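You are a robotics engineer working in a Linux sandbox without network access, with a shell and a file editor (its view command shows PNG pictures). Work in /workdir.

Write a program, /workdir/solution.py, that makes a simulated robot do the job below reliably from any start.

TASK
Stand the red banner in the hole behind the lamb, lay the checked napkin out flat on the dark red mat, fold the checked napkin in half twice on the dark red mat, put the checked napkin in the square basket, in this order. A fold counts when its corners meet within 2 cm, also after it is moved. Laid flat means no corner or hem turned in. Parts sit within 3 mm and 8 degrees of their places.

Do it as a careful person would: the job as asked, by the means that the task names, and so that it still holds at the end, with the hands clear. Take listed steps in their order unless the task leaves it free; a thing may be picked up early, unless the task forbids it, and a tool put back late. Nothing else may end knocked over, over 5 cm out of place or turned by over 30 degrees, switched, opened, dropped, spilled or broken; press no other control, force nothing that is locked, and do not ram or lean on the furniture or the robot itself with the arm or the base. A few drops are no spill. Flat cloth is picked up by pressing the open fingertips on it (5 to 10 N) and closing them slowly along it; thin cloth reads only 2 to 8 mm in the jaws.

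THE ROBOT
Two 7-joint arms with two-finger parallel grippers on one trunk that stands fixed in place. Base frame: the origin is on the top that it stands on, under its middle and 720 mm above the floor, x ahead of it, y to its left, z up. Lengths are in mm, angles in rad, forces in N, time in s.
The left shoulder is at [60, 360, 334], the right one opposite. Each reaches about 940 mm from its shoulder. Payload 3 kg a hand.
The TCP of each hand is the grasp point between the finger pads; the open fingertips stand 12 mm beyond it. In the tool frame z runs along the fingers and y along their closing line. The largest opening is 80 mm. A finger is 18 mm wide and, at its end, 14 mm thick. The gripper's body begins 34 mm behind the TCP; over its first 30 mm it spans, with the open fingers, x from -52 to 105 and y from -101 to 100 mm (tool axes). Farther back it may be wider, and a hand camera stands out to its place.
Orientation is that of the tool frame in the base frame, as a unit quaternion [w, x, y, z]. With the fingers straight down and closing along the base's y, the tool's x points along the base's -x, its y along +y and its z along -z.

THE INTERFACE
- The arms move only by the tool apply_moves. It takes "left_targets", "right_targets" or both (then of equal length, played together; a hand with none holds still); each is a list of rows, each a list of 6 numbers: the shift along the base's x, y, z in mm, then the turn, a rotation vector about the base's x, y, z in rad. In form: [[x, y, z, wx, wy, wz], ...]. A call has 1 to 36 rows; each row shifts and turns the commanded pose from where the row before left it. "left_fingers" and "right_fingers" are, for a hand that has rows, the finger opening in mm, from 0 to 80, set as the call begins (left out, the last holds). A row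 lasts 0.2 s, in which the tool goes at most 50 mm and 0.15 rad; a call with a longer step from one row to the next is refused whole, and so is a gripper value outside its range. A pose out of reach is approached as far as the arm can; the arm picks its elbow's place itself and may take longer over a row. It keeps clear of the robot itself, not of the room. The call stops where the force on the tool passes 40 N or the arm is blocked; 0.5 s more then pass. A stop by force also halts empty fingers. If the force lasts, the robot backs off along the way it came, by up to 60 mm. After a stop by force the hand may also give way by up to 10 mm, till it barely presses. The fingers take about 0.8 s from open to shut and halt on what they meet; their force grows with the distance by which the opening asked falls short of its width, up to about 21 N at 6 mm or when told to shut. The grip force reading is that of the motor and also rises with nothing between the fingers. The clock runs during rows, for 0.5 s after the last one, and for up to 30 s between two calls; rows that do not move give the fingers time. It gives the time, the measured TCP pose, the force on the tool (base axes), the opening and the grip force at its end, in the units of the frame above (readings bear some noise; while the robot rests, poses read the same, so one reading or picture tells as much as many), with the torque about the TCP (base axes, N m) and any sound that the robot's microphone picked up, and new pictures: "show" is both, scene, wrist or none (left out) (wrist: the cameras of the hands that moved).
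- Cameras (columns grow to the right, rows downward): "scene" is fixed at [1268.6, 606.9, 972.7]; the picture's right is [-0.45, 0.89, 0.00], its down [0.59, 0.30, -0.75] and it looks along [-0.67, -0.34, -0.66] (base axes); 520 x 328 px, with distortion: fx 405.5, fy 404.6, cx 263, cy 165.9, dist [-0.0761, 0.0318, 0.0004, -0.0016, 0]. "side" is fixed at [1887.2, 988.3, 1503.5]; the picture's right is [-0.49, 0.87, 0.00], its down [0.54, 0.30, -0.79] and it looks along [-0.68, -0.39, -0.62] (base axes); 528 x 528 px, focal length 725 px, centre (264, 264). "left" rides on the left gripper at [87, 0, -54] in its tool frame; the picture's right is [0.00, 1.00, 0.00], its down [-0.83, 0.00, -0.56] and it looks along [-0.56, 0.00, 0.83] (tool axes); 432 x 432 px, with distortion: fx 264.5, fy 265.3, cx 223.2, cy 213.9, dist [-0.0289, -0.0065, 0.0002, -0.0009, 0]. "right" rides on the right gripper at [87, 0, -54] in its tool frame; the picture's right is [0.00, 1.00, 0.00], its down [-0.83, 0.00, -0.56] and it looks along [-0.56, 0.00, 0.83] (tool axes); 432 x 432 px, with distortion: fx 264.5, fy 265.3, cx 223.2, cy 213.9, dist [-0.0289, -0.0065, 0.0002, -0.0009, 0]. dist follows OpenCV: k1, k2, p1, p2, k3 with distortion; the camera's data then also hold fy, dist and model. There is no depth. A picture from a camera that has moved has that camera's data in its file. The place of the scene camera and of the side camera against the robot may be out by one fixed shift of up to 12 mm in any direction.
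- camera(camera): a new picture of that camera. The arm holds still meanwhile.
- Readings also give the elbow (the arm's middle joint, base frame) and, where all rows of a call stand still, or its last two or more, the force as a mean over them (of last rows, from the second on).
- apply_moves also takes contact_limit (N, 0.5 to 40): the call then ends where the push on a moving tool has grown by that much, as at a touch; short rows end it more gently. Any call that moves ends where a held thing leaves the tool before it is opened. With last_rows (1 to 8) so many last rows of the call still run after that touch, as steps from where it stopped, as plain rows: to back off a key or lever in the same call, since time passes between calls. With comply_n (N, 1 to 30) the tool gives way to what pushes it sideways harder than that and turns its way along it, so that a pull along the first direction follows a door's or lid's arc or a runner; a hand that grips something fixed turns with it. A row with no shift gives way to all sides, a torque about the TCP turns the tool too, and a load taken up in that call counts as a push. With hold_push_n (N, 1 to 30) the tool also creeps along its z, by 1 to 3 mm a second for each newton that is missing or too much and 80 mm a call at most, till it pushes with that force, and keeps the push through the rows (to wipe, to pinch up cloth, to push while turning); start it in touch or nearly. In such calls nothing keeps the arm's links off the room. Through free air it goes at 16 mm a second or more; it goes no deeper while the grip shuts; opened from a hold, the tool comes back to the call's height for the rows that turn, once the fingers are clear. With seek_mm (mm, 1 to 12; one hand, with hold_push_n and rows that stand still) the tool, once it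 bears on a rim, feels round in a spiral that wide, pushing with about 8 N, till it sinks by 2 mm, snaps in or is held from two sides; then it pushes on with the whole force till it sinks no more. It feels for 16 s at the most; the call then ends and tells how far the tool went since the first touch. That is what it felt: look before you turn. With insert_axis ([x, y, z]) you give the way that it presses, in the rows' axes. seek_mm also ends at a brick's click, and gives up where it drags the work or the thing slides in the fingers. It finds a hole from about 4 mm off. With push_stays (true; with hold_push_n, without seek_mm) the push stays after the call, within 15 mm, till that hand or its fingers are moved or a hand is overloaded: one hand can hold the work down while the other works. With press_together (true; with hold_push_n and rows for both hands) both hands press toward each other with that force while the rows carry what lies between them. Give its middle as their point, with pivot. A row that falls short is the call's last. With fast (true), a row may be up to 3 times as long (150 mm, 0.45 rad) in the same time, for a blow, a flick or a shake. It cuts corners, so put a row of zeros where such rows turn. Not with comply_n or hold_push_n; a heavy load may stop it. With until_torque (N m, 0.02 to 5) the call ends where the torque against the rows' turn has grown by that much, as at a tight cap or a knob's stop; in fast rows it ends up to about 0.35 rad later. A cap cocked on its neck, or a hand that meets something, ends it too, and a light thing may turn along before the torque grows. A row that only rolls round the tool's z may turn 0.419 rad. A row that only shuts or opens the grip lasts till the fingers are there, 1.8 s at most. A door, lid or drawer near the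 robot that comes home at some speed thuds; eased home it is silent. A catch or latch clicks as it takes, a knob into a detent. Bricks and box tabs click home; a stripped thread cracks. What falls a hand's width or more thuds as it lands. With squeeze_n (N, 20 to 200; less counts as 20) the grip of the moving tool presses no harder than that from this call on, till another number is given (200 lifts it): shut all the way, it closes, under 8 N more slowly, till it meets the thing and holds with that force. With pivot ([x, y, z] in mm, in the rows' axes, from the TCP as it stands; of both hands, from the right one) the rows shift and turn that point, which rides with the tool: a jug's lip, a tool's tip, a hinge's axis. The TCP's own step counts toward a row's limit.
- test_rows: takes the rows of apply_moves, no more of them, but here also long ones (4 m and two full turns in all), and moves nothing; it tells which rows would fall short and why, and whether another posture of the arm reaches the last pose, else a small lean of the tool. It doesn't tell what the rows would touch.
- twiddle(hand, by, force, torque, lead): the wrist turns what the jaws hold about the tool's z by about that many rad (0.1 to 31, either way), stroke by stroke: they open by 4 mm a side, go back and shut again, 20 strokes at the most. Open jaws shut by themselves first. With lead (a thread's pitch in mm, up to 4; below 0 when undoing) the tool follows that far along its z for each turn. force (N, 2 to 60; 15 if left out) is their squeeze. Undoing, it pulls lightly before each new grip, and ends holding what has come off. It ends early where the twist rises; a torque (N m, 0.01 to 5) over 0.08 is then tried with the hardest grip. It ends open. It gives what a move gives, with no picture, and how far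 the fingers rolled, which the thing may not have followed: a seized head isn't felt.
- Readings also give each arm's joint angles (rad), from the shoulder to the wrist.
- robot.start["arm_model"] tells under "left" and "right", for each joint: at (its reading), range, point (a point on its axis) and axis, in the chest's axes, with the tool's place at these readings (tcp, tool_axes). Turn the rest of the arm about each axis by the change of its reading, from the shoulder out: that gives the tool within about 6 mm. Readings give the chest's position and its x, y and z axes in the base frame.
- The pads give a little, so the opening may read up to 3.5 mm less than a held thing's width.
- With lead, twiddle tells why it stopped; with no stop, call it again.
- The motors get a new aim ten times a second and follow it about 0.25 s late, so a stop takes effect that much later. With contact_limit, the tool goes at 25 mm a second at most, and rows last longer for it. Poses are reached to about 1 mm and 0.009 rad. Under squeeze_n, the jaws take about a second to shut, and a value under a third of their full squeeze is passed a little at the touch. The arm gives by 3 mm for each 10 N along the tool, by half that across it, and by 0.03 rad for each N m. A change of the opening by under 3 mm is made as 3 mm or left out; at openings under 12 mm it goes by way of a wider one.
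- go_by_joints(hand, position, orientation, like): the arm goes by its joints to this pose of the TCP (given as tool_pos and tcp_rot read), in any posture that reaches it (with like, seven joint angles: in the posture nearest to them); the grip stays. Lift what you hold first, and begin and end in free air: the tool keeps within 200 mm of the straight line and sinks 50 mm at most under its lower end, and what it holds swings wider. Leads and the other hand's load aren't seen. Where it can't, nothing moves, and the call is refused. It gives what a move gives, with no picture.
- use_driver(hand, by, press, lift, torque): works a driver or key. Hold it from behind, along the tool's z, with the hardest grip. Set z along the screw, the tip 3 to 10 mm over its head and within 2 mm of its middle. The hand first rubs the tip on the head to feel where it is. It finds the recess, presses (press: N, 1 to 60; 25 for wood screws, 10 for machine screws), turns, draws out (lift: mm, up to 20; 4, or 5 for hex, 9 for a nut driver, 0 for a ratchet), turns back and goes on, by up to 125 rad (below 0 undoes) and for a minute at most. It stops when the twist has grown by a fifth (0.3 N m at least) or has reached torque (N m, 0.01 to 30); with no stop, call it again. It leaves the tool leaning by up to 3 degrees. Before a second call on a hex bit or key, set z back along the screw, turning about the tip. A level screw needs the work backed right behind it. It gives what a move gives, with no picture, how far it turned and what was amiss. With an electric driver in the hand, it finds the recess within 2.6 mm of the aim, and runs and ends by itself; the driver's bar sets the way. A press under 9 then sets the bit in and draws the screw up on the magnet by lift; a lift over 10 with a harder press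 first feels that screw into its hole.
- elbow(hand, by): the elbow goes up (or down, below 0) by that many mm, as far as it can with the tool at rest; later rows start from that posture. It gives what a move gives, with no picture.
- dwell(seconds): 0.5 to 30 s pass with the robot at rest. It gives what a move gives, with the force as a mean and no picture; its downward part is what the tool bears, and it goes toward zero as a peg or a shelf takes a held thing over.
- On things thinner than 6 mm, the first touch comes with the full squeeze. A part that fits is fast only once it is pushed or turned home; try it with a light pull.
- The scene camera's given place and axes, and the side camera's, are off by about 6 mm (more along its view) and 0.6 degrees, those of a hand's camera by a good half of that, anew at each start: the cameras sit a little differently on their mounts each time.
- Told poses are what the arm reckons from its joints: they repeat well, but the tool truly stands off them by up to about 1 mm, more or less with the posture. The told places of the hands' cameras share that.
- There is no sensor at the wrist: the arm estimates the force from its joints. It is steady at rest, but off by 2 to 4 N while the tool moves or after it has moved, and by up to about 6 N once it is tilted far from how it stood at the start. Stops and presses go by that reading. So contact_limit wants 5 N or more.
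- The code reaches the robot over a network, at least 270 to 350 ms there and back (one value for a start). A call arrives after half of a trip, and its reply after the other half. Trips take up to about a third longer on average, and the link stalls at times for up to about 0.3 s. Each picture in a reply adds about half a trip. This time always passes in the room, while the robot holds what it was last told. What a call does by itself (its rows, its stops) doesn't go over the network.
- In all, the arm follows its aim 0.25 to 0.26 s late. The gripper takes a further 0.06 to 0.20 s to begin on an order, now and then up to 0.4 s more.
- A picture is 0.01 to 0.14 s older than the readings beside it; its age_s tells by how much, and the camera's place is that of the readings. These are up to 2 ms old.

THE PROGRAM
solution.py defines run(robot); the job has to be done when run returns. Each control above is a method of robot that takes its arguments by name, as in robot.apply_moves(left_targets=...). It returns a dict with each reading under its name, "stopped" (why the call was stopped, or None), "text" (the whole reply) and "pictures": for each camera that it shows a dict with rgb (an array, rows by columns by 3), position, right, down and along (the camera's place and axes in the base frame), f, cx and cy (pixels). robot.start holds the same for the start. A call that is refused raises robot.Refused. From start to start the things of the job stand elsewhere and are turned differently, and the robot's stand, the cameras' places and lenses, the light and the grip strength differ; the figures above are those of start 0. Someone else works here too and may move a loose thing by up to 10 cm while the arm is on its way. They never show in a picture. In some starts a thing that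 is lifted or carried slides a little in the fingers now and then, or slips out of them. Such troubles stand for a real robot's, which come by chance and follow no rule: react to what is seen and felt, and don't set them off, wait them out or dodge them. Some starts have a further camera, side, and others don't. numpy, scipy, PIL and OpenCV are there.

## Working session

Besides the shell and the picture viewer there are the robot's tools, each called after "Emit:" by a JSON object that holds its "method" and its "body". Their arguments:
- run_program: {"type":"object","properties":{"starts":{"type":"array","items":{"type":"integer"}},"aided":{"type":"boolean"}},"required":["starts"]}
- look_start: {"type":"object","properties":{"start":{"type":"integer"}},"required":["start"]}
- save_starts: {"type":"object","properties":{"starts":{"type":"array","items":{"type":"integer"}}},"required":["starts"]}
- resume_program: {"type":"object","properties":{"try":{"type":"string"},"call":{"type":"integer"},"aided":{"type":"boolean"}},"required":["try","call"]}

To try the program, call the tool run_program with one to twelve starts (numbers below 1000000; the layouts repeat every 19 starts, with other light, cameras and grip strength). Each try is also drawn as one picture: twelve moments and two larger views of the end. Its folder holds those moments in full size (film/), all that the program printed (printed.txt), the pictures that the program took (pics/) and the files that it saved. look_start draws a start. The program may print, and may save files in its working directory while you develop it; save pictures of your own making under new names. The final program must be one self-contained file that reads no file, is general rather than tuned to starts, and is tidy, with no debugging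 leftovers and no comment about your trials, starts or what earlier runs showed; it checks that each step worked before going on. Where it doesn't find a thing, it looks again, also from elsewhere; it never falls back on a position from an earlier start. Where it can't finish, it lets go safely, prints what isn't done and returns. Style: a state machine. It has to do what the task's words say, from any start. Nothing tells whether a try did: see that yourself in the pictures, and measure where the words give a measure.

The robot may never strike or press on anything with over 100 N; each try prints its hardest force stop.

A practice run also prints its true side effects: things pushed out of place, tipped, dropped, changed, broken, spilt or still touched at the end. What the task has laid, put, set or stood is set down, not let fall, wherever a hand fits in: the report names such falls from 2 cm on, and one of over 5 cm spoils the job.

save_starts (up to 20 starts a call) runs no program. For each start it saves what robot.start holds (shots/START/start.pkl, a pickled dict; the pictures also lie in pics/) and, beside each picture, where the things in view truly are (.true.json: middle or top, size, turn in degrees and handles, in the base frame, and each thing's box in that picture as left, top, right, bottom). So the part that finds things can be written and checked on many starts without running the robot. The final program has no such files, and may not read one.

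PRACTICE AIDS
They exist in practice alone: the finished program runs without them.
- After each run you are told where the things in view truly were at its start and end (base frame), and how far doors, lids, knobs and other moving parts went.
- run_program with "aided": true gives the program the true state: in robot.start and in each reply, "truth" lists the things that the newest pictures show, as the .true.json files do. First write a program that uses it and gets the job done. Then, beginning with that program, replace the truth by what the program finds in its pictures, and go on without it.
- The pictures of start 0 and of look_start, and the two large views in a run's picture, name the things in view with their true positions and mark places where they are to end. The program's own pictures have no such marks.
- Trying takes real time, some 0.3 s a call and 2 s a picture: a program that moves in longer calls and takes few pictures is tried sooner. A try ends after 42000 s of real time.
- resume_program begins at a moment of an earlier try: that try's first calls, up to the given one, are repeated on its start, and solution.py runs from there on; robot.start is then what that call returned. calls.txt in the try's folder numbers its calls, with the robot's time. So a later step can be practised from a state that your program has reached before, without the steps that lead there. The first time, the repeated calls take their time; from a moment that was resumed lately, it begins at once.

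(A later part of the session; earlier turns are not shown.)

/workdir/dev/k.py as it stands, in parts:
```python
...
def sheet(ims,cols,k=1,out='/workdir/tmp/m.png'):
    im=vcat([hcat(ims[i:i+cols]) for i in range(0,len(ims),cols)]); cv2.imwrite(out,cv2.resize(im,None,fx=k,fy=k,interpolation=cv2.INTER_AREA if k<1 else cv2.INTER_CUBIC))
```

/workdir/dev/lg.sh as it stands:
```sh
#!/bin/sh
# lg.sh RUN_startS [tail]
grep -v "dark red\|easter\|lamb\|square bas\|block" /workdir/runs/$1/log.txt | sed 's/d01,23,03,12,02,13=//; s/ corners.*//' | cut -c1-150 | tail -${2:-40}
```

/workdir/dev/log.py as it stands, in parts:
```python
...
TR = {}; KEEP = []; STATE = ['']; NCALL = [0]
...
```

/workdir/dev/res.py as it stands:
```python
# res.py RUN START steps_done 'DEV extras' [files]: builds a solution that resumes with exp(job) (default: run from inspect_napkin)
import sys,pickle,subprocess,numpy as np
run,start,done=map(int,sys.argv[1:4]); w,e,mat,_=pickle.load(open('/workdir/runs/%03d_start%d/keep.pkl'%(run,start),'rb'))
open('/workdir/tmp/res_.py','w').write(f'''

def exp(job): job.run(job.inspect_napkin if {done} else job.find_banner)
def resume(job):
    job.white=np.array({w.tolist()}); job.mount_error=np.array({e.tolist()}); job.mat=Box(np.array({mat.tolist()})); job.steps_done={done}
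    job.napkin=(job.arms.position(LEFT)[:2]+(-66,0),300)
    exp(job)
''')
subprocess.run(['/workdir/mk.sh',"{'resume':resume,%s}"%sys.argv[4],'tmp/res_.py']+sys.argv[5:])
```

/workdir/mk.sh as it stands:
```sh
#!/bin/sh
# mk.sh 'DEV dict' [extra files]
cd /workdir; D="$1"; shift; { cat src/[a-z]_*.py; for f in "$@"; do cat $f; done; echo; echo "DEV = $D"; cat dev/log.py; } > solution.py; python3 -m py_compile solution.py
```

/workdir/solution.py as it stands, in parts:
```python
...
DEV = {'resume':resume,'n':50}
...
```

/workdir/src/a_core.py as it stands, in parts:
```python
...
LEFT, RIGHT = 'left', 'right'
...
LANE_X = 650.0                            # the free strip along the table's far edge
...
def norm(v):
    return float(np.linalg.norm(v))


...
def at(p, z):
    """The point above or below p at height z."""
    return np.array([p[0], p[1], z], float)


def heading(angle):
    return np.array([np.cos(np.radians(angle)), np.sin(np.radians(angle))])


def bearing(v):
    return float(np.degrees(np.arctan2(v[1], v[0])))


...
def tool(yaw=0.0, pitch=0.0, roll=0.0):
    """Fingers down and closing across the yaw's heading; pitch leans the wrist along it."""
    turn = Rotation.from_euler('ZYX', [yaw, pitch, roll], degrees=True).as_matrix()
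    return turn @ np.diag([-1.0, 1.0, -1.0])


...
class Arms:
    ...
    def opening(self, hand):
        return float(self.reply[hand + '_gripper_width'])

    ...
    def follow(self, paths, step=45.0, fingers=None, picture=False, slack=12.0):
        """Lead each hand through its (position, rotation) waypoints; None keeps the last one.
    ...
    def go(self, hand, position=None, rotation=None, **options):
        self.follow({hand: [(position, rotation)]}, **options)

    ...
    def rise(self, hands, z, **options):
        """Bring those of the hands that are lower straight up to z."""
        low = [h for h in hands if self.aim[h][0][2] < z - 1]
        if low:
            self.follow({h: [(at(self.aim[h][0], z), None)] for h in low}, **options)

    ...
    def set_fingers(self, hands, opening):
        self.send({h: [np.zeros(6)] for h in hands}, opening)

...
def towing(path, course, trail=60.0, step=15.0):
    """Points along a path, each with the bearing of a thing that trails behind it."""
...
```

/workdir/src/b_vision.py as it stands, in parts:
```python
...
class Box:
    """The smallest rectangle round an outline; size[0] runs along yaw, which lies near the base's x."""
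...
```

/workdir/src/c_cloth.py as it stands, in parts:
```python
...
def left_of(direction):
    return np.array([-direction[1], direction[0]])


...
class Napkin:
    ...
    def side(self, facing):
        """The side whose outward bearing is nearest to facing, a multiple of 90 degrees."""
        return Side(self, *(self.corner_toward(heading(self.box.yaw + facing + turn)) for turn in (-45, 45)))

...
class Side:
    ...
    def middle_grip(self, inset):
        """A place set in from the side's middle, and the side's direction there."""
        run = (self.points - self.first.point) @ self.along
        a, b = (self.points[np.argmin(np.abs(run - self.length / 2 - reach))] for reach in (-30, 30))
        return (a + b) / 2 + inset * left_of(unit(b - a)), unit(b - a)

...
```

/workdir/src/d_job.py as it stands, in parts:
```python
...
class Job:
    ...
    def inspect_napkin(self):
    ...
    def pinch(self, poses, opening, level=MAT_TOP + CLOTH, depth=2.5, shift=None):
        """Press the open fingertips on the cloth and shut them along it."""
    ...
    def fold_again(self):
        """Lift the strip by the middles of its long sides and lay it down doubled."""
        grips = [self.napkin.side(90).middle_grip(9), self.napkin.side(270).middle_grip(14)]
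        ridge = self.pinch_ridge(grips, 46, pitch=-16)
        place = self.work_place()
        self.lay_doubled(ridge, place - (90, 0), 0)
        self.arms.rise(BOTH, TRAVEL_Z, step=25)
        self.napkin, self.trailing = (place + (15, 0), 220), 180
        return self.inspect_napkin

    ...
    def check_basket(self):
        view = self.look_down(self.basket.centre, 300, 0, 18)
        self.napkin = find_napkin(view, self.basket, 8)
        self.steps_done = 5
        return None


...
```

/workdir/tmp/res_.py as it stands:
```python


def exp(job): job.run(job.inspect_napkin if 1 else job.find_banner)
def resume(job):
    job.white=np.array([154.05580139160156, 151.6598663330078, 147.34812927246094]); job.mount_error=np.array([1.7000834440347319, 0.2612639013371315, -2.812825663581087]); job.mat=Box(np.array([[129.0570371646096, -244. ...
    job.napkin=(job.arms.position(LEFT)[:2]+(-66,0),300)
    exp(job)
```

```bash
cd /workdir && cat dev/cs.py dev/ws.sh; python3 dev/cs.py 38; dev/ws.sh 38;  python3 dev/cs.py 45; dev/ws.sh 45; sed -n '/== fold_again/,/== inspect/p' runs/045_start121/log.txt | cut -c1-150
```

```text
# cs.py RUN: corner offsets at each stage
from k import *
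for run in sys.argv[1:]:
  for s in starts(int(run)):
    k=K(int(run),s); out=[]; last=None
    for n,st,q in k.keep:
        t=thing(q,'checked napkin')
        if st not in ('inspect_napkin','check_basket') or not t or t['own_corners']==last: continue
        last=t['own_corners']; C=np.array(last); D=sorted(norm(C[i]-C[j]) for i,j in combinations(range(4),2))
        N=find_napkin(View(q,k.white,k.err),k.mat,5.3); sz='' if N is None else '%dx%d'%tuple(N.box.size)
        f=lambda v:'(%d,%d,%d)'%tuple(v)
        if D[-1]<70:
            sg=np.array([-1,-1,1]) if st=='check_basket' else 1
            out.append('Q%d %s '%(D[-1],sz)+''.join(f((C[i]-C[1])*sg) for i in (2,3,0)))
        elif D[1]<50: out.append('H %s '%sz+f(C[3]-C[0])+f(C[2]-C[1]))
        elif t['lies_open']>.9: out.append('F%.2f/%.3f'%(t['lies_open'],N.share))
    print(s,' | '.join(out))
#!/bin/sh
for d in /workdir/runs/0$1_*; do /workdir/dev/lg.sh $(basename $d) 900 | sed -n '/== fold_once/,/== check/p' | grep -o "w[0-9]\.[0-9] .*\|== [fts]" | sed 's/| r.*w/,/; s/stopped.*/!/' | uniq | tr -d '\n '; echo; done
114 F1.00/0.957 | H 304x154 (-10,-5,0)(-4,-2,-1) | Q14 153x155 (-1,5,-2)(4,10,-3)(7,12,-3) | Q25 161x156 (-14,1,-4)(-10,11,-4)(3,20,-4)
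115 F1.00/0.960 | H 293x154 (-9,-6,-1)(-7,-5,0) | Q31 162x155 (-11,-2,0)(20,-4,1)(17,2,0) | Q31 167x139 (-30,-7,-2)(1,-2,-1)(-2,4,-2)
116 F0.99/0.958 | H 291x153 (-9,-5,0)(-5,-4,-3) | Q15 158x158 (-2,-4,-2)(1,-2,-3)(9,7,-4) | Q16 154x149 (-8,-3,-7)(-8,2,-9)(-1,12,-9)
117 F1.00/0.949 | H 304x154 (-8,-6,-1)(-7,-5,0) | Q17 161x152 (-6,-4,0)(1,-1,-3)(10,2,-3) | Q26 160x152 (-11,-5,1)(-8,4,-4)(4,16,-4)
118 F1.00/0.960 | H 304x154 (-7,-7,-1)(-7,0,-12) | Q13 152x154 (-1,-5,-12)(0,-1,-12)(5,2,-12) | Q21 151x156 (-16,-1,-14)(-16,4,-14)(-9,13,-14)
120 F1.00/0.957 | H 298x154 (-8,-6,-1)(-5,-6,0) | Q18 157x158 (-3,-5,0)(5,1,-4)(10,7,-4) | Q23 147x158 (4,-1,-2)(2,14,-5)(3,22,-5)
==fw2.1,2.6w2.1,2.3==fw3.9,2.1w3.6,2.1w4.4,2.3==tw2.1
==fw1.9,1.9==fw3.0,1.9==tw9.4w2.4w2.2
==fw3.2,2.1w2.1,2.1==fw2.4,1.9w2.3,1.9w2.7,1.9==t
==fw2.2,2.0==fw2.2,2.0==tw2.8
==fw2.7,1.9w2.3,1.9==fw3.0,1.9==tw5.3w3.0w2.3
==fw2.0,2.0==fw2.8,1.7w3.1,1.7==tw3.1w2.5
119 F1.00/0.956 | H 293x157 (-8,-2,-1)(-4,4,-3) | Q52 149x163 (5,29,0)(7,18,0)(46,-4,1) | Q24 152x153 (-16,15,-6)(-22,8,-7)(-5,-7,-6)
121 F1.00/0.955 | H 302x157 (-7,-4,0)(-5,1,-1) | Q10 151x160 (1,-3,-1)(0,-4,-1)(7,4,-1) | Q20 158x146 (-18,-7,-2)(-19,-6,-3)(-9,3,-3)
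122 F0.99/0.953 | H 293x157 (-7,-5,0)(-7,3,-6) | Q15 155x161 (-2,-1,-7)(4,9,-10)(5,10,-10) | Q21 149x157 (1,3,-5)(4,14,-7)(5,19,-8)
123 
124 F0.97/0.940 | F0.97/0.937 | F0.97/0.940
125 F1.00/0.959 | H 304x157 (-6,-5,-1)(-8,4,-9) | Q17 165x157 (1,8,-10)(6,12,-10)(13,6,-10) | Q11 157x151 (0,7,-9)(-2,5,-10)(3,-3,-10)
==fw2.5,2.2==fw2.2,3.9w2.2,2.5w2.2,2.2==tw9.5w9.0w2.8
==fw2.1,4.4w2.1,2.1==fw4.8,4.0w4.2,1.7w5.1,1.9==tw2.9w2.5
==fw2.0,2.0==fw2.7,2.0w2.4,2.0w2.8,2.4==tw4.5w4.3w4.1w3.9


==fw2.1,2.1w1.8,1.8w2.1,1.8==fw2.1,1.8==tw4.4w3.9w3.7
== fold_again after call 68
  #69 t215 l [472.0, 8.1, 199.0] F[1, 2, 2] w45.6 
  #70 t219 r [463.0, -119.2, 198.5] F[1, 2, 1] w46.5 
  #71 t221 l [471.5, 6.9, 53.8] F[0, 0, 2] w45.6 | r [463.1, -119.2, 53.1] F[0, 0, 1] w46.5 
  #72 t222 l [471.7, 7.3, 54.1] F[0, 0, 2] w45.6 | r [462.9, -119.3, 53.6] F[0, 0, 1] w46.5 
  #73 t226 l [471.4, 6.7, 19.6] F[-1, 1, 8] w45.2 | r [464.5, -120.4, 20.3] F[1, 0, 7] w45.6 
  #74 t233 l [471.0, 6.8, 19.6] F[0, 0, 7] w4.8 | r [464.4, -120.6, 20.3] F[2, -2, 6] w4.0 
  #75 t234 l [471.3, 7.0, 34.0] F[1, 0, 2] w4.2 | r [463.6, -120.7, 33.9] F[2, 0, -1] w1.7 
  #76 t237 l [470.6, 6.9, 170.2] F[0, 1, 2] w4.2 | r [463.5, -121.3, 169.9] F[1, 0, -1] w1.7 
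  #77 t239 l [375.4, 25.3, 169.8] F[0, -1, 1] w4.2 | r [375.6, -105.3, 169.6] F[2, 0, -2] w1.7 
  #78 t245 l [555.0, 24.7, 23.7] F[-1, 0, 4] w5.1 | r [556.3, -105.6, 23.8] F[0, 1, 1] w1.9 
  #79 t247 l [555.0, 24.9, 23.4] F[0, 0, 2] w50.0 | r [555.7, -105.6, 23.0] F[0, 0, -2] w50.2 
  #80 t249 l [555.3, 24.6, 200.4] F[0, 1, 2] w50.0 | r [555.0, -105.9, 199.6] F[1, 1, 0] w50.2 
== inspect_napkin after call 80
```

```bash
cd /workdir && cat > dev/x16.py <<'EOF'

def rel(yaw):
    C=np.array(TR['checked napkin']['own_corners']); A=np.array([heading(yaw),heading(yaw+90)])
    return 'Q%d'%max(norm(C[i]-C[j]) for i,j in combinations(range(4),2))+''.join('(%d,%d)'%tuple(A@(C[i]-C[1])[:2]) for i in (2,3,0))
def exp(job):
    self=job; arms=job.arms; job.inspect_napkin(); STATE[0]='x'; G=DEV.get
    self.basket=Box(np.array([[251,303],[471,303],[471,523],[251,523.]])+(0,G('by',0)))
    def say(tag,yaw): print(tag,rel(yaw),'w%.1f'%arms.opening(LEFT),end=' | ')
    w,bite,off=G('w',48),G('bite',32),G('off',20)
    place, along = self.napkin.side(0).middle_grip(bite-w/2); inward = left_of(along); y0=bearing(-inward); say('start',y0)
    self.pinch({LEFT: (place + off * along, tool(bearing(along) - 180))}, w, level=G('level',9), depth=G('depth',0.5), shift=at(w/2 * inward, 0))
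    DEV['pics']=['x']
    arms.rise([LEFT], 26, step=4); say('pinch',y0)
    start = arms.aim[LEFT][0][:2]
    def beside(ahead, aside=0): return self.basket.centre + (ahead, aside - off) @ self.basket.axes
    lane = [start, start + (40, 5), (LANE_X - 20, start[1] + 50), (LANE_X, start[1] + 120),
            (LANE_X, beside(290)[1]), (LANE_X - 20, beside(290, 50)[1]), beside(235, 55), beside(200, 20)]
    arms.follow({LEFT: [(at(p, 26), tool(course - 90)) for p, course in towing(lane, bearing(-inward))]}, step=16); say('lane',200)
    entry = G('entry',((144, 88, 0), (90, 88, 0), (50, 75, 0), (15, 58, 5), (-15, 45, 10), (-45+bite-32, 34, 14)))
    for part in entry[:2],entry[2:4],entry[4:]:
        arms.follow({LEFT: [(at(beside(ahead), z), tool(self.basket.yaw + 90, 0, roll)) for ahead, z, roll in part]}, step=G('step',10)); say('e',180)
    arms.set_fingers([LEFT], 24)
    arms.go(LEFT, at(beside(entry[-1][0]-5), 90), tool(self.basket.yaw + 90, 0, 20), step=15)
    job.check_basket(); say('end',180); t=TR['checked napkin']; print(t['top_z'],t['lies_open'])
EOF
cat > dev/tw.py <<'EOF'
# tw.py RUN...: left wrist pictures of the last calls
from k import *
ims=[]
for r in sys.argv[1:]:
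    fs=sorted(glob.glob('/workdir/runs/%03d_*/pics/*_left.png'%int(r)))
    for i in (-9,-6,-5,-4,-1):
        im=cv2.imread(fs[i]); im=im[110:432,55:377] if i<-1 else im[40:300,90:350]
        ims.append(cv2.resize(np.clip(im*1.2,0,255).astype(np.uint8),(240,240),interpolation=cv2.INTER_AREA))
sheet(ims,5)
EOF
python3 dev/res.py 41 114 3 "" dev/x16.py
```

```text
(no output)
```

Emit:
{"method": "resume_program", "body": {"try": "041_start114", "call": 92, "aided": true}}

```text
start 114: the program ran to its end; ended at 338 s after 19 calls; force stops 0; side effects: none; picture: runs/062_start114/film.png
truly, at the start (base frame, mm): plaster lamb middle [226.0, 230.0, 40.0], turned 152.0 degrees; easter banner middle [435.0, 214.0, 73.0], turned -84.0 degrees; checked napkin middle [599.0, 322.0, 11.0], its own corners [[504.0, 440.0, 1.0], [507.0, 224.0, 1.0], [690.0, 192.0, 1.0], [683.0, 427.0, 1.0]], 48% lying open; dark red mat top [447.0, -151.0, 4.0], turned -90.0 degrees; square basket top [361.0, 413.0, 5.0], turned -90.0 degrees; banner block middle [432.0, 241.0, 12.0], turned -84.0 degrees; square basket middle [361.0, 413.0, 15.0], turned -90.0 degrees; white egg middle [546.0, 742.0, 71.0], turned 0.0 degrees; dark red mat middle [447.0, -151.0, 2.0], turned -90.0 degrees; dye bowl middle [290.0, 750.0, 80.0], turned 0.0 degrees; white egg middle [494.0, 794.0, 71.0], turned 0.0 degrees; boiled egg tray middle [520.0, 820.0, 50.0], turned 90.0 degrees
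truly, at the end (base frame, mm): plaster lamb middle [226.0, 231.0, 40.0], turned 152.0 degrees; easter banner middle [287.0, 194.0, 71.0], turned -37.0 degrees; checked napkin middle [372.0, 407.0, 8.0], its own corners [[432.0, 318.0, 6.0], [436.0, 335.0, 9.0], [435.0, 334.0, 7.0], [434.0, 326.0, 6.0]], 27% lying open; dark red mat top [447.0, -151.0, 4.0], turned -90.0 degrees; square basket top [361.0, 413.0, 5.0], turned -90.0 degrees; square basket middle [361.0, 413.0, 15.0], turned -90.0 degrees; banner block middle [433.0, 241.0, 12.0], turned -85.0 degrees; small t-shirt middle [369.0, -584.0, 52.0], its own corners (two of the hem, then the upper outer ends) [[479.0, -559.0, 55.0], [476.0, -634.0, 49.0], [397.0, -651.0, 51.0], [400.0, -521.0, 52.0]], the middle of its top edge [480.0, -582.0, 51.0], 29% lying open; folded t-shirt middle [376.0, -582.0, 31.0], turned -89.0 degrees; folded t-shirt middle [387.0, -589.0, 10.0], turned -91.0 degrees; white egg middle [546.0, 742.0, 71.0], turned 0.0 degrees; dye bowl middle [290.0, 750.0, 80.0], turned 0.0 degrees; white egg middle [494.0, 794.0, 71.0], turned 0.0 degrees; dark red mat middle [447.0, -151.0, 2.0], turned -90.0 degrees
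start Q9(-5,-6)(-1,-2)(-1,1) w79.8 | pinch Q14(-3,-6)(0,-1)(4,5) w3.9 | lane Q13(-6,0)(-3,2)(3,7) w3.4 | e Q12(-1,-3)(-2,0)(0,9) w3.4 | e Q16(0,-1)(0,6)(3,14) w3.4 | e Q17(0,1)(1,9)(3,17) w3.4 | end Q17(0,1)(1,9)(3,17) w79.6 | 23.0 0.27
[0.26/9] [0.27/18] t=338 real 146
```

```bash
cd /workdir && python3 dev/res.py 41 114 3 "'w':60,'bite':44,'level':6,'depth':1" dev/x16.py
```

```text
(no output)
```

Emit:
{"method": "resume_program", "body": {"try": "041_start114", "call": 92, "aided": true}}

```text
start 114: the program ran to its end; ended at 340 s after 20 calls; force stops 0; side effects: none; picture: runs/063_start114/film.png
truly, at the start (base frame, mm): plaster lamb middle [226.0, 230.0, 40.0], turned 152.0 degrees; easter banner middle [435.0, 214.0, 73.0], turned -84.0 degrees; checked napkin middle [599.0, 322.0, 11.0], its own corners [[504.0, 440.0, 1.0], [507.0, 224.0, 1.0], [690.0, 192.0, 1.0], [683.0, 427.0, 1.0]], 48% lying open; dark red mat top [447.0, -151.0, 4.0], turned -90.0 degrees; square basket top [361.0, 413.0, 5.0], turned -90.0 degrees; banner block middle [432.0, 241.0, 12.0], turned -84.0 degrees; square basket middle [361.0, 413.0, 15.0], turned -90.0 degrees; white egg middle [546.0, 742.0, 71.0], turned 0.0 degrees; dark red mat middle [447.0, -151.0, 2.0], turned -90.0 degrees; dye bowl middle [290.0, 750.0, 80.0], turned 0.0 degrees; white egg middle [494.0, 794.0, 71.0], turned 0.0 degrees; boiled egg tray middle [520.0, 820.0, 50.0], turned 90.0 degrees
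truly, at the end (base frame, mm): plaster lamb middle [226.0, 231.0, 40.0], turned 152.0 degrees; easter banner middle [287.0, 194.0, 71.0], turned -37.0 degrees; checked napkin middle [380.0, 402.0, 12.0], its own corners [[442.0, 316.0, 8.0], [447.0, 332.0, 9.0], [446.0, 332.0, 7.0], [445.0, 328.0, 7.0]], 26% lying open; dark red mat top [447.0, -151.0, 4.0], turned -90.0 degrees; square basket top [361.0, 413.0, 5.0], turned -90.0 degrees; square basket middle [361.0, 413.0, 15.0], turned -90.0 degrees; banner block middle [433.0, 241.0, 12.0], turned -85.0 degrees; small t-shirt middle [369.0, -584.0, 52.0], its own corners (two of the hem, then the upper outer ends) [[479.0, -559.0, 55.0], [476.0, -634.0, 49.0], [397.0, -651.0, 51.0], [400.0, -521.0, 52.0]], the middle of its top edge [480.0, -582.0, 51.0], 29% lying open; folded t-shirt middle [376.0, -582.0, 31.0], turned -89.0 degrees; folded t-shirt middle [387.0, -589.0, 10.0], turned -91.0 degrees; white egg middle [546.0, 742.0, 71.0], turned 0.0 degrees; dye bowl middle [290.0, 750.0, 80.0], turned 0.0 degrees; white egg middle [494.0, 794.0, 71.0], turned 0.0 degrees; dark red mat middle [447.0, -151.0, 2.0], turned -90.0 degrees
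start Q9(-5,-6)(-1,-2)(-1,1) w79.8 | pinch Q13(0,-3)(2,1)(6,8) w3.6 | lane Q15(-3,0)(0,2)(9,7) w3.4 | e Q14(0,-3)(0,2)(2,11) w3.4 | e Q14(0,-1)(0,2)(5,12) w3.4 | e Q16(0,0)(0,4)(3,16) w3.4 | end Q16(1,0)(1,4)(4,16) w79.8 | 33.0 0.26
[0.26/9] [0.26/17] t=339 real 158
```

```bash
cd /workdir && python3 dev/res.py 41 114 3 "'w':46,'bite':58,'level':5.5,'depth':1.5" dev/x16.py
```

```text
(no output)
```

Emit:
{"method": "resume_program", "body": {"try": "041_start114", "call": 92, "aided": true}}

```text
start 114: the program ran to its end; ended at 339 s after 19 calls; force stops 0; side effects: none; picture: runs/064_start114/film.png
truly, at the start (base frame, mm): plaster lamb middle [226.0, 230.0, 40.0], turned 152.0 degrees; easter banner middle [435.0, 214.0, 73.0], turned -84.0 degrees; checked napkin middle [599.0, 322.0, 11.0], its own corners [[504.0, 440.0, 1.0], [507.0, 224.0, 1.0], [690.0, 192.0, 1.0], [683.0, 427.0, 1.0]], 48% lying open; dark red mat top [447.0, -151.0, 4.0], turned -90.0 degrees; square basket top [361.0, 413.0, 5.0], turned -90.0 degrees; banner block middle [432.0, 241.0, 12.0], turned -84.0 degrees; square basket middle [361.0, 413.0, 15.0], turned -90.0 degrees; white egg middle [546.0, 742.0, 71.0], turned 0.0 degrees; dark red mat middle [447.0, -151.0, 2.0], turned -90.0 degrees; dye bowl middle [290.0, 750.0, 80.0], turned 0.0 degrees; white egg middle [494.0, 794.0, 71.0], turned 0.0 degrees; boiled egg tray middle [520.0, 820.0, 50.0], turned 90.0 degrees
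truly, at the end (base frame, mm): plaster lamb middle [226.0, 231.0, 40.0], turned 152.0 degrees; easter banner middle [287.0, 194.0, 71.0], turned -37.0 degrees; checked napkin middle [416.0, 391.0, 18.0], its own corners [[477.0, 299.0, 31.0], [423.0, 362.0, 13.0], [494.0, 323.0, 26.0], [491.0, 312.0, 25.0]], 28% lying open; dark red mat top [447.0, -151.0, 4.0], turned -90.0 degrees; square basket top [361.0, 413.0, 5.0], turned -90.0 degrees; square basket middle [361.0, 413.0, 15.0], turned -90.0 degrees; banner block middle [433.0, 241.0, 12.0], turned -85.0 degrees; small t-shirt middle [369.0, -584.0, 52.0], its own corners (two of the hem, then the upper outer ends) [[479.0, -559.0, 55.0], [476.0, -634.0, 49.0], [397.0, -651.0, 51.0], [400.0, -521.0, 52.0]], the middle of its top edge [480.0, -582.0, 51.0], 29% lying open; folded t-shirt middle [376.0, -582.0, 31.0], turned -89.0 degrees; folded t-shirt middle [387.0, -589.0, 10.0], turned -91.0 degrees; white egg middle [546.0, 742.0, 71.0], turned 0.0 degrees; dye bowl middle [290.0, 750.0, 80.0], turned 0.0 degrees; white egg middle [494.0, 794.0, 71.0], turned 0.0 degrees; dark red mat middle [447.0, -151.0, 2.0], turned -90.0 degrees
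start Q9(-5,-6)(-1,-2)(-1,1) w79.8 | pinch Q22(-19,-9)(-16,-4)(-10,7) w1.8 | lane Q85(-11,82)(2,85)(18,79) w1.8 | e Q90(-78,40)(-73,52)(-60,63) w1.8 | e Q91(-73,37)(-69,48)(-49,62) w1.8 | e Q85(-71,38)(-68,49)(-54,62) w1.8 | end Q85(-71,38)(-68,49)(-54,62) w80.1 | 50.0 0.28
[0.26/9] [0.28/11,20] t=338 real 167
```

```bash
cd /workdir/dev && python3 tw.py 62 63 64
```

```text
(no output)
```

View /workdir/tmp/m.png

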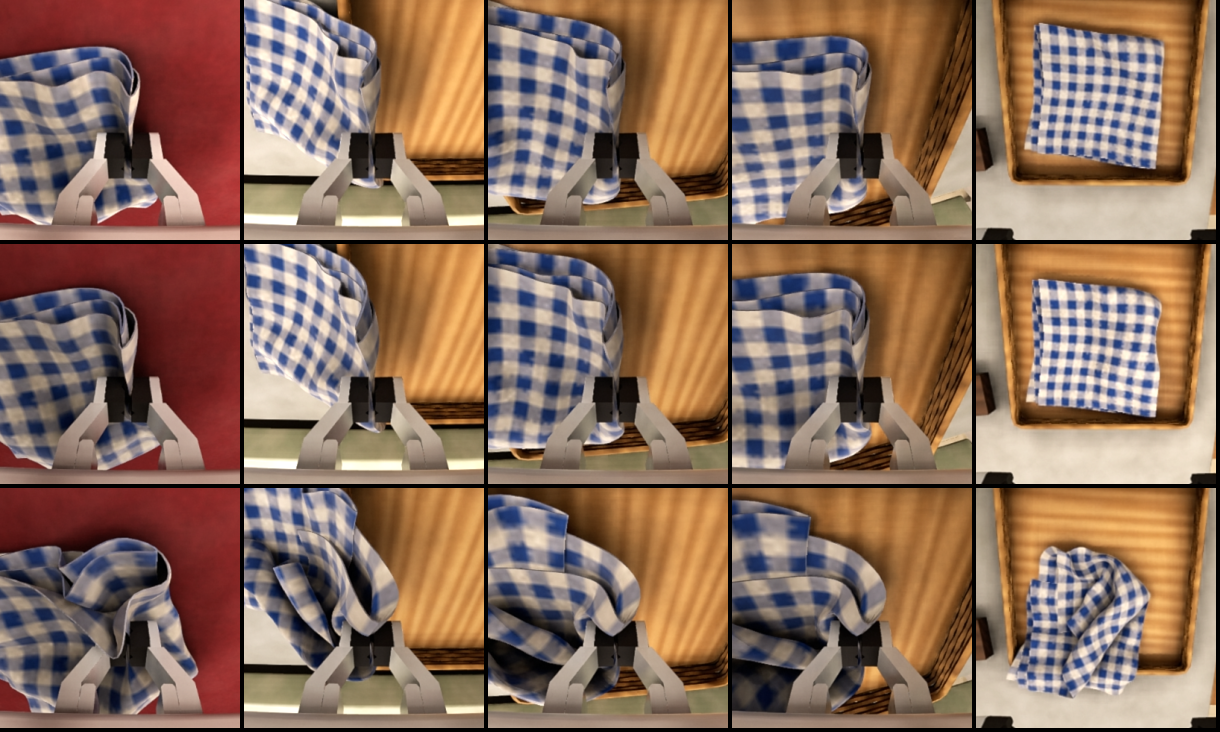

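```bash
cd /workdir && python3 - <<'EOF'
s=open('dev/x16.py').read()
s=s.replace("self.napkin.side(0)","self.napkin.side(90)")
s=s.replace("start + (40, 5), (LANE_X - 20, start[1] + 50), (LANE_X, start[1] + 120),","start + (5, 25), start+(35,55), (LANE_X - 40, start[1] + 120), (LANE_X, start[1] + 190),")
open('dev/x17.py','w').write(s)
EOF
python3 dev/res.py 41 114 3 "'off':15,'bite':32,'level':6,'depth':1" dev/x17.py
```

```text
(no output)
```

Emit:
{"method": "resume_program", "body": {"try": "041_start114", "call": 92, "aided": true}}

```text
start 114: the program ran to its end; ended at 337 s after 19 calls; force stops 0; side effects: none; picture: runs/065_start114/film.png
truly, at the start (base frame, mm): plaster lamb middle [226.0, 230.0, 40.0], turned 152.0 degrees; easter banner middle [435.0, 214.0, 73.0], turned -84.0 degrees; checked napkin middle [599.0, 322.0, 11.0], its own corners [[504.0, 440.0, 1.0], [507.0, 224.0, 1.0], [690.0, 192.0, 1.0], [683.0, 427.0, 1.0]], 48% lying open; dark red mat top [447.0, -151.0, 4.0], turned -90.0 degrees; square basket top [361.0, 413.0, 5.0], turned -90.0 degrees; banner block middle [432.0, 241.0, 12.0], turned -84.0 degrees; square basket middle [361.0, 413.0, 15.0], turned -90.0 degrees; white egg middle [546.0, 742.0, 71.0], turned 0.0 degrees; dark red mat middle [447.0, -151.0, 2.0], turned -90.0 degrees; dye bowl middle [290.0, 750.0, 80.0], turned 0.0 degrees; white egg middle [494.0, 794.0, 71.0], turned 0.0 degrees; boiled egg tray middle [520.0, 820.0, 50.0], turned 90.0 degrees
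truly, at the end (base frame, mm): plaster lamb middle [226.0, 231.0, 40.0], turned 152.0 degrees; easter banner middle [287.0, 194.0, 71.0], turned -37.0 degrees; checked napkin middle [376.0, 395.0, 15.0], its own corners [[465.0, 336.0, 14.0], [269.0, 354.0, 6.0], [280.0, 337.0, 6.0], [338.0, 420.0, 6.0]], 27% lying open; dark red mat top [447.0, -151.0, 4.0], turned -90.0 degrees; square basket top [361.0, 413.0, 5.0], turned -90.0 degrees; square basket middle [361.0, 413.0, 15.0], turned -90.0 degrees; banner block middle [433.0, 241.0, 12.0], turned -85.0 degrees; small t-shirt middle [369.0, -584.0, 52.0], its own corners (two of the hem, then the upper outer ends) [[479.0, -559.0, 55.0], [476.0, -634.0, 49.0], [397.0, -651.0, 51.0], [400.0, -521.0, 52.0]], the middle of its top edge [480.0, -582.0, 51.0], 29% lying open; folded t-shirt middle [376.0, -582.0, 31.0], turned -89.0 degrees; folded t-shirt middle [387.0, -589.0, 10.0], turned -91.0 degrees; white egg middle [546.0, 742.0, 71.0], turned 0.0 degrees; dye bowl middle [290.0, 750.0, 80.0], turned 0.0 degrees; white egg middle [494.0, 794.0, 71.0], turned 0.0 degrees; dark red mat middle [447.0, -151.0, 2.0], turned -90.0 degrees
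start Q9(-5,6)(-1,2)(2,0) w79.8 | pinch Q61(18,15)(25,1)(30,14) w3.1 | lane Q60(24,0)(21,-16)(22,17) w3.1 | e Q123(33,25)(4,-56)(-8,53) w3.1 | e Q121(22,24)(-3,-56)(-83,32) w3.1 | e Q162(15,23)(-17,-67)(-145,16) w3.1 | end Q196(-11,16)(-68,-66)(-196,17) w79.3 | 42.0 0.27
[0.26/9] [0.27] t=337 real 187
```

```bash
cd /workdir && sed -i "s/tool(bearing(along) - 180))/tool(bearing(along) - 180,0,G('roll',0)))/" dev/x16.py dev/x17.py && python3 dev/res.py 41 114 3 "'off':15,'w':60,'bite':44,'level':6,'depth':1,'roll':-3" dev/x17.py
```

```text
(no output)
```

Emit:
{"method": "resume_program", "body": {"try": "041_start114", "call": 92, "aided": true}}

```text
start 114: the program ran to its end; ended at 339 s after 20 calls; force stops 0; side effects: none; picture: runs/066_start114/film.png
truly, at the start (base frame, mm): plaster lamb middle [226.0, 230.0, 40.0], turned 152.0 degrees; easter banner middle [435.0, 214.0, 73.0], turned -84.0 degrees; checked napkin middle [599.0, 322.0, 11.0], its own corners [[504.0, 440.0, 1.0], [507.0, 224.0, 1.0], [690.0, 192.0, 1.0], [683.0, 427.0, 1.0]], 48% lying open; dark red mat top [447.0, -151.0, 4.0], turned -90.0 degrees; square basket top [361.0, 413.0, 5.0], turned -90.0 degrees; banner block middle [432.0, 241.0, 12.0], turned -84.0 degrees; square basket middle [361.0, 413.0, 15.0], turned -90.0 degrees; white egg middle [546.0, 742.0, 71.0], turned 0.0 degrees; dark red mat middle [447.0, -151.0, 2.0], turned -90.0 degrees; dye bowl middle [290.0, 750.0, 80.0], turned 0.0 degrees; white egg middle [494.0, 794.0, 71.0], turned 0.0 degrees; boiled egg tray middle [520.0, 820.0, 50.0], turned 90.0 degrees
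truly, at the end (base frame, mm): plaster lamb middle [226.0, 231.0, 40.0], turned 152.0 degrees; easter banner middle [287.0, 194.0, 71.0], turned -37.0 degrees; checked napkin middle [374.0, 396.0, 16.0], its own corners [[465.0, 384.0, 36.0], [278.0, 348.0, 14.0], [272.0, 349.0, 6.0], [282.0, 348.0, 6.0]], 26% lying open; dark red mat top [447.0, -151.0, 4.0], turned -90.0 degrees; square basket top [361.0, 413.0, 5.0], turned -90.0 degrees; square basket middle [361.0, 413.0, 15.0], turned -90.0 degrees; banner block middle [433.0, 241.0, 12.0], turned -85.0 degrees; small t-shirt middle [369.0, -584.0, 52.0], its own corners (two of the hem, then the upper outer ends) [[479.0, -559.0, 55.0], [476.0, -634.0, 49.0], [397.0, -651.0, 51.0], [400.0, -521.0, 52.0]], the middle of its top edge [480.0, -582.0, 51.0], 29% lying open; folded t-shirt middle [376.0, -582.0, 31.0], turned -89.0 degrees; folded t-shirt middle [387.0, -589.0, 10.0], turned -91.0 degrees; white egg middle [546.0, 742.0, 71.0], turned 0.0 degrees; dye bowl middle [290.0, 750.0, 80.0], turned 0.0 degrees; white egg middle [494.0, 794.0, 71.0], turned 0.0 degrees; dark red mat middle [447.0, -151.0, 2.0], turned -90.0 degrees
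start Q9(-5,6)(-1,2)(2,0) w79.8 | pinch Q37(9,0)(28,-9)(10,-5) w9.9 | lane Q65(15,-18)(33,-52)(33,-27) w9.6 | e Q117(49,-3)(59,-9)(5,35) w3.9 | e Q162(47,-7)(58,-12)(-90,-17) w3.9 | e Q172(57,5)(74,0)(-98,-17) w3.6 | end Q198(6,0)(-4,0)(-187,-36) w79.8 | 45.0 0.26
[0.26/9] [0.26/9,10] t=338 real 185
```

```bash
cd /workdir/dev && python3 tw.py 65 66; for r in 065 066; do grep "#" ../runs/${r}_start114/log.txt | sed -n 5,11p | cut -c1-70; done
```

```text
  #5 t297 l [478.2, 18.8, 19.3] F[1, 2, 3] w47.6 
  #6 t298 l [478.3, 13.3, 19.2] F[1, 2, 2] w35.6 
  #7 t300 l [478.5, 7.0, 19.1] F[0, 2, 4] w23.4 
  #8 t302 l [478.5, 1.4, 19.0] F[1, 4, 4] w11.2 
  #9 t303 l [478.7, -4.2, 19.3] F[2, 5, 5] w3.1 
  #10 t305 l [478.7, -4.2, 19.3] F[2, 5, 5] w3.1 
  #11 t307 l [478.3, -5.0, 25.9] F[1, 3, -2] w3.1 
  #5 t297 l [478.2, 13.7, 18.8] F[-1, 2, 4] w59.8 
  #6 t298 l [478.4, 7.5, 18.5] F[0, 4, 0] w48.1 
  #7 t300 l [478.1, 0.9, 18.3] F[1, 0, 2] w35.4 
  #8 t301 l [478.6, -4.4, 18.4] F[2, 3, 4] w23.9 
  #9 t303 l [479.2, -9.9, 18.8] F[3, 4, 5] w13.3 
  #10 t304 l [479.5, -16.2, 18.8] F[2, 5, 6] w10.9 
  #11 t306 l [479.5, -16.2, 18.8] F[3, 4, 6] w10.9 
```

View /workdir/tmp/m.png

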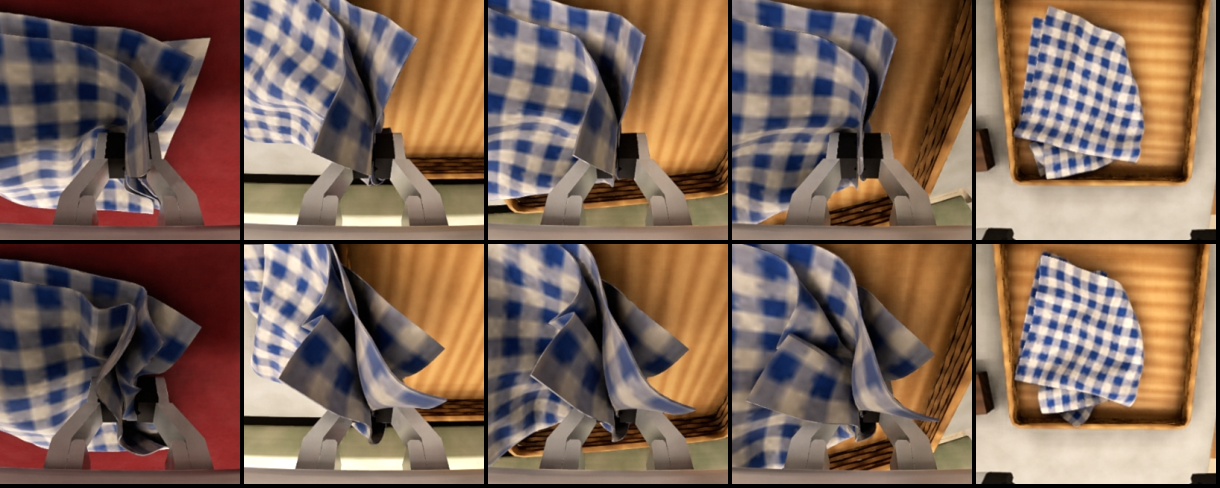

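```bash
cd /workdir && python3 dev/res.py 41 114 3 "'off':50,'entry':((150,58,0),(90,58,0),(50,56,0),(15,50,5),(-15,43,10),(-45,34,14))" dev/x16.py
```

```text
(no output)
```

Emit:
{"method": "resume_program", "body": {"try": "041_start114", "call": 92, "aided": true}}

```text
start 114: the program ran to its end; ended at 337 s after 19 calls; force stops 0; side effects: none; picture: runs/067_start114/film.png
truly, at the start (base frame, mm): plaster lamb middle [226.0, 230.0, 40.0], turned 152.0 degrees; easter banner middle [435.0, 214.0, 73.0], turned -84.0 degrees; checked napkin middle [599.0, 322.0, 11.0], its own corners [[504.0, 440.0, 1.0], [507.0, 224.0, 1.0], [690.0, 192.0, 1.0], [683.0, 427.0, 1.0]], 48% lying open; dark red mat top [447.0, -151.0, 4.0], turned -90.0 degrees; square basket top [361.0, 413.0, 5.0], turned -90.0 degrees; banner block middle [432.0, 241.0, 12.0], turned -84.0 degrees; square basket middle [361.0, 413.0, 15.0], turned -90.0 degrees; white egg middle [546.0, 742.0, 71.0], turned 0.0 degrees; dark red mat middle [447.0, -151.0, 2.0], turned -90.0 degrees; dye bowl middle [290.0, 750.0, 80.0], turned 0.0 degrees; white egg middle [494.0, 794.0, 71.0], turned 0.0 degrees; boiled egg tray middle [520.0, 820.0, 50.0], turned 90.0 degrees
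truly, at the end (base frame, mm): plaster lamb middle [226.0, 231.0, 40.0], turned 152.0 degrees; easter banner middle [287.0, 194.0, 71.0], turned -37.0 degrees; checked napkin middle [376.0, 379.0, 18.0], its own corners [[413.0, 309.0, 42.0], [390.0, 307.0, 41.0], [416.0, 310.0, 40.0], [410.0, 310.0, 39.0]], 24% lying open; dark red mat top [447.0, -151.0, 4.0], turned -90.0 degrees; square basket top [333.0, 417.0, 5.0], turned -93.0 degrees; square basket middle [333.0, 417.0, 15.0], turned -93.0 degrees; banner block middle [433.0, 241.0, 12.0], turned -85.0 degrees; small t-shirt middle [369.0, -584.0, 52.0], its own corners (two of the hem, then the upper outer ends) [[479.0, -559.0, 55.0], [476.0, -634.0, 49.0], [397.0, -651.0, 51.0], [400.0, -521.0, 52.0]], the middle of its top edge [480.0, -582.0, 51.0], 29% lying open; folded t-shirt middle [376.0, -582.0, 31.0], turned -89.0 degrees; folded t-shirt middle [387.0, -589.0, 10.0], turned -91.0 degrees; white egg middle [546.0, 742.0, 71.0], turned 0.0 degrees; dye bowl middle [290.0, 750.0, 80.0], turned 0.0 degrees; white egg middle [494.0, 794.0, 71.0], turned 0.0 degrees; dark red mat middle [447.0, -151.0, 2.0], turned -90.0 degrees
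start Q9(-5,-6)(-1,-2)(-1,1) w79.8 | pinch Q11(-7,-7)(-3,-4)(-2,1) w11.4 | lane Q32(-26,18)(-23,18)(-18,21) w3.4 | e Q33(-33,-1)(-30,0)(-32,6) w2.9 | e Q26(-13,0)(-11,0)(-12,5) w2.9 | e Q25(-25,-2)(-19,-2)(-22,-1) w2.9 | end Q26(-26,-3)(-20,-3)(-23,-2) w80.1 | 50.0 0.24
[0.26/9] [0.24/26] t=337 real 141
```

```bash
cd /workdir && python3 dev/res.py 41 114 3 "'off':-15,'entry':((150,62,0),(90,62,0),(50,58,0),(15,50,5),(-15,43,10),(-45,34,14))" dev/x16.py
```

```text
(no output)
```

Emit:
{"method": "resume_program", "body": {"try": "041_start114", "call": 92, "aided": true}}

```text
start 114: the program ran to its end; ended at 338 s after 19 calls; force stops 0; side effects: none; picture: runs/068_start114/film.png
truly, at the start (base frame, mm): plaster lamb middle [226.0, 230.0, 40.0], turned 152.0 degrees; easter banner middle [435.0, 214.0, 73.0], turned -84.0 degrees; checked napkin middle [599.0, 322.0, 11.0], its own corners [[504.0, 440.0, 1.0], [507.0, 224.0, 1.0], [690.0, 192.0, 1.0], [683.0, 427.0, 1.0]], 48% lying open; dark red mat top [447.0, -151.0, 4.0], turned -90.0 degrees; square basket top [361.0, 413.0, 5.0], turned -90.0 degrees; banner block middle [432.0, 241.0, 12.0], turned -84.0 degrees; square basket middle [361.0, 413.0, 15.0], turned -90.0 degrees; white egg middle [546.0, 742.0, 71.0], turned 0.0 degrees; dark red mat middle [447.0, -151.0, 2.0], turned -90.0 degrees; dye bowl middle [290.0, 750.0, 80.0], turned 0.0 degrees; white egg middle [494.0, 794.0, 71.0], turned 0.0 degrees; boiled egg tray middle [520.0, 820.0, 50.0], turned 90.0 degrees
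truly, at the end (base frame, mm): plaster lamb middle [226.0, 231.0, 40.0], turned 152.0 degrees; easter banner middle [287.0, 194.0, 71.0], turned -37.0 degrees; checked napkin middle [363.0, 411.0, 11.0], its own corners [[428.0, 330.0, 6.0], [430.0, 343.0, 11.0], [439.0, 347.0, 7.0], [434.0, 339.0, 6.0]], 27% lying open; dark red mat top [447.0, -151.0, 4.0], turned -90.0 degrees; square basket top [361.0, 413.0, 5.0], turned -90.0 degrees; square basket middle [361.0, 413.0, 15.0], turned -90.0 degrees; banner block middle [433.0, 241.0, 12.0], turned -85.0 degrees; small t-shirt middle [369.0, -584.0, 52.0], its own corners (two of the hem, then the upper outer ends) [[479.0, -559.0, 55.0], [476.0, -634.0, 49.0], [397.0, -651.0, 51.0], [400.0, -521.0, 52.0]], the middle of its top edge [480.0, -582.0, 51.0], 29% lying open; folded t-shirt middle [376.0, -582.0, 31.0], turned -89.0 degrees; folded t-shirt middle [387.0, -589.0, 10.0], turned -91.0 degrees; white egg middle [546.0, 742.0, 71.0], turned 0.0 degrees; dye bowl middle [290.0, 750.0, 80.0], turned 0.0 degrees; white egg middle [494.0, 794.0, 71.0], turned 0.0 degrees; dark red mat middle [447.0, -151.0, 2.0], turned -90.0 degrees
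start Q9(-5,-6)(-1,-2)(-1,1) w79.8 | pinch Q10(-7,-5)(-3,-1)(-2,3) w2.6 | lane Q15(-10,1)(-3,3)(4,6) w2.6 | e Q15(-10,-5)(-5,0)(-1,8) w2.6 | e Q21(-14,-3)(-8,2)(-1,13) w2.6 | e Q20(-11,-4)(-6,3)(0,13) w2.6 | end Q20(-9,-4)(-4,3)(1,13) w80.1 | 27.0 0.27
[0.26/9] [0.27/20] t=338 real 174
```

```bash
cd /workdir && python3 dev/res.py 41 114 3 "'off':10,'bite':22,'w':36,'level':7,'entry':((150,66,0),(90,66,0),(50,60,0),(15,50,5),(-15,43,10),(-55,34,14))" dev/x16.py
```

```text
(no output)
```

Emit:
{"method": "resume_program", "body": {"try": "041_start114", "call": 92, "aided": true}}

```text
start 114: the program ran to its end; ended at 336 s after 18 calls; force stops 0; side effects: none; picture: runs/069_start114/film.png
truly, at the start (base frame, mm): plaster lamb middle [226.0, 230.0, 40.0], turned 152.0 degrees; easter banner middle [435.0, 214.0, 73.0], turned -84.0 degrees; checked napkin middle [599.0, 322.0, 11.0], its own corners [[504.0, 440.0, 1.0], [507.0, 224.0, 1.0], [690.0, 192.0, 1.0], [683.0, 427.0, 1.0]], 48% lying open; dark red mat top [447.0, -151.0, 4.0], turned -90.0 degrees; square basket top [361.0, 413.0, 5.0], turned -90.0 degrees; banner block middle [432.0, 241.0, 12.0], turned -84.0 degrees; square basket middle [361.0, 413.0, 15.0], turned -90.0 degrees; white egg middle [546.0, 742.0, 71.0], turned 0.0 degrees; dark red mat middle [447.0, -151.0, 2.0], turned -90.0 degrees; dye bowl middle [290.0, 750.0, 80.0], turned 0.0 degrees; white egg middle [494.0, 794.0, 71.0], turned 0.0 degrees; boiled egg tray middle [520.0, 820.0, 50.0], turned 90.0 degrees
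truly, at the end (base frame, mm): plaster lamb middle [226.0, 231.0, 40.0], turned 152.0 degrees; easter banner middle [287.0, 194.0, 71.0], turned -37.0 degrees; checked napkin middle [489.0, -43.0, 11.0], its own corners [[418.0, 28.0, 5.0], [421.0, 26.0, 9.0], [413.0, 20.0, 6.0], [417.0, 24.0, 6.0]], 26% lying open; dark red mat top [447.0, -151.0, 4.0], turned -90.0 degrees; square basket top [361.0, 413.0, 5.0], turned -90.0 degrees; square basket middle [361.0, 413.0, 15.0], turned -90.0 degrees; banner block middle [433.0, 241.0, 12.0], turned -85.0 degrees; small t-shirt middle [369.0, -584.0, 52.0], its own corners (two of the hem, then the upper outer ends) [[479.0, -559.0, 55.0], [476.0, -634.0, 49.0], [397.0, -651.0, 51.0], [400.0, -521.0, 52.0]], the middle of its top edge [480.0, -582.0, 51.0], 29% lying open; folded t-shirt middle [376.0, -582.0, 31.0], turned -89.0 degrees; folded t-shirt middle [387.0, -589.0, 10.0], turned -91.0 degrees; white egg middle [546.0, 742.0, 71.0], turned 0.0 degrees; dye bowl middle [290.0, 750.0, 80.0], turned 0.0 degrees; white egg middle [494.0, 794.0, 71.0], turned 0.0 degrees; dark red mat middle [447.0, -151.0, 2.0], turned -90.0 degrees
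start Q9(-5,-6)(-1,-2)(-1,1) w79.8 | pinch Q10(-7,-6)(-3,-2)(-3,1) w0.8 | lane Q10(9,2)(4,0)(2,-2) w0.8 | e Q10(7,6)(3,2)(3,-1) w0.8 | e Q10(7,6)(3,2)(3,-1) w0.8 | e Q10(7,6)(3,2)(3,-1) w0.8 | end Q10(7,6)(3,2)(3,-1) w80.1 | 33.0 0.26
[0.26/9] chec t=336 real 72
```

```bash
cd /workdir/dev && python3 tw.py 67 68 69
```

```text
(no output)
```

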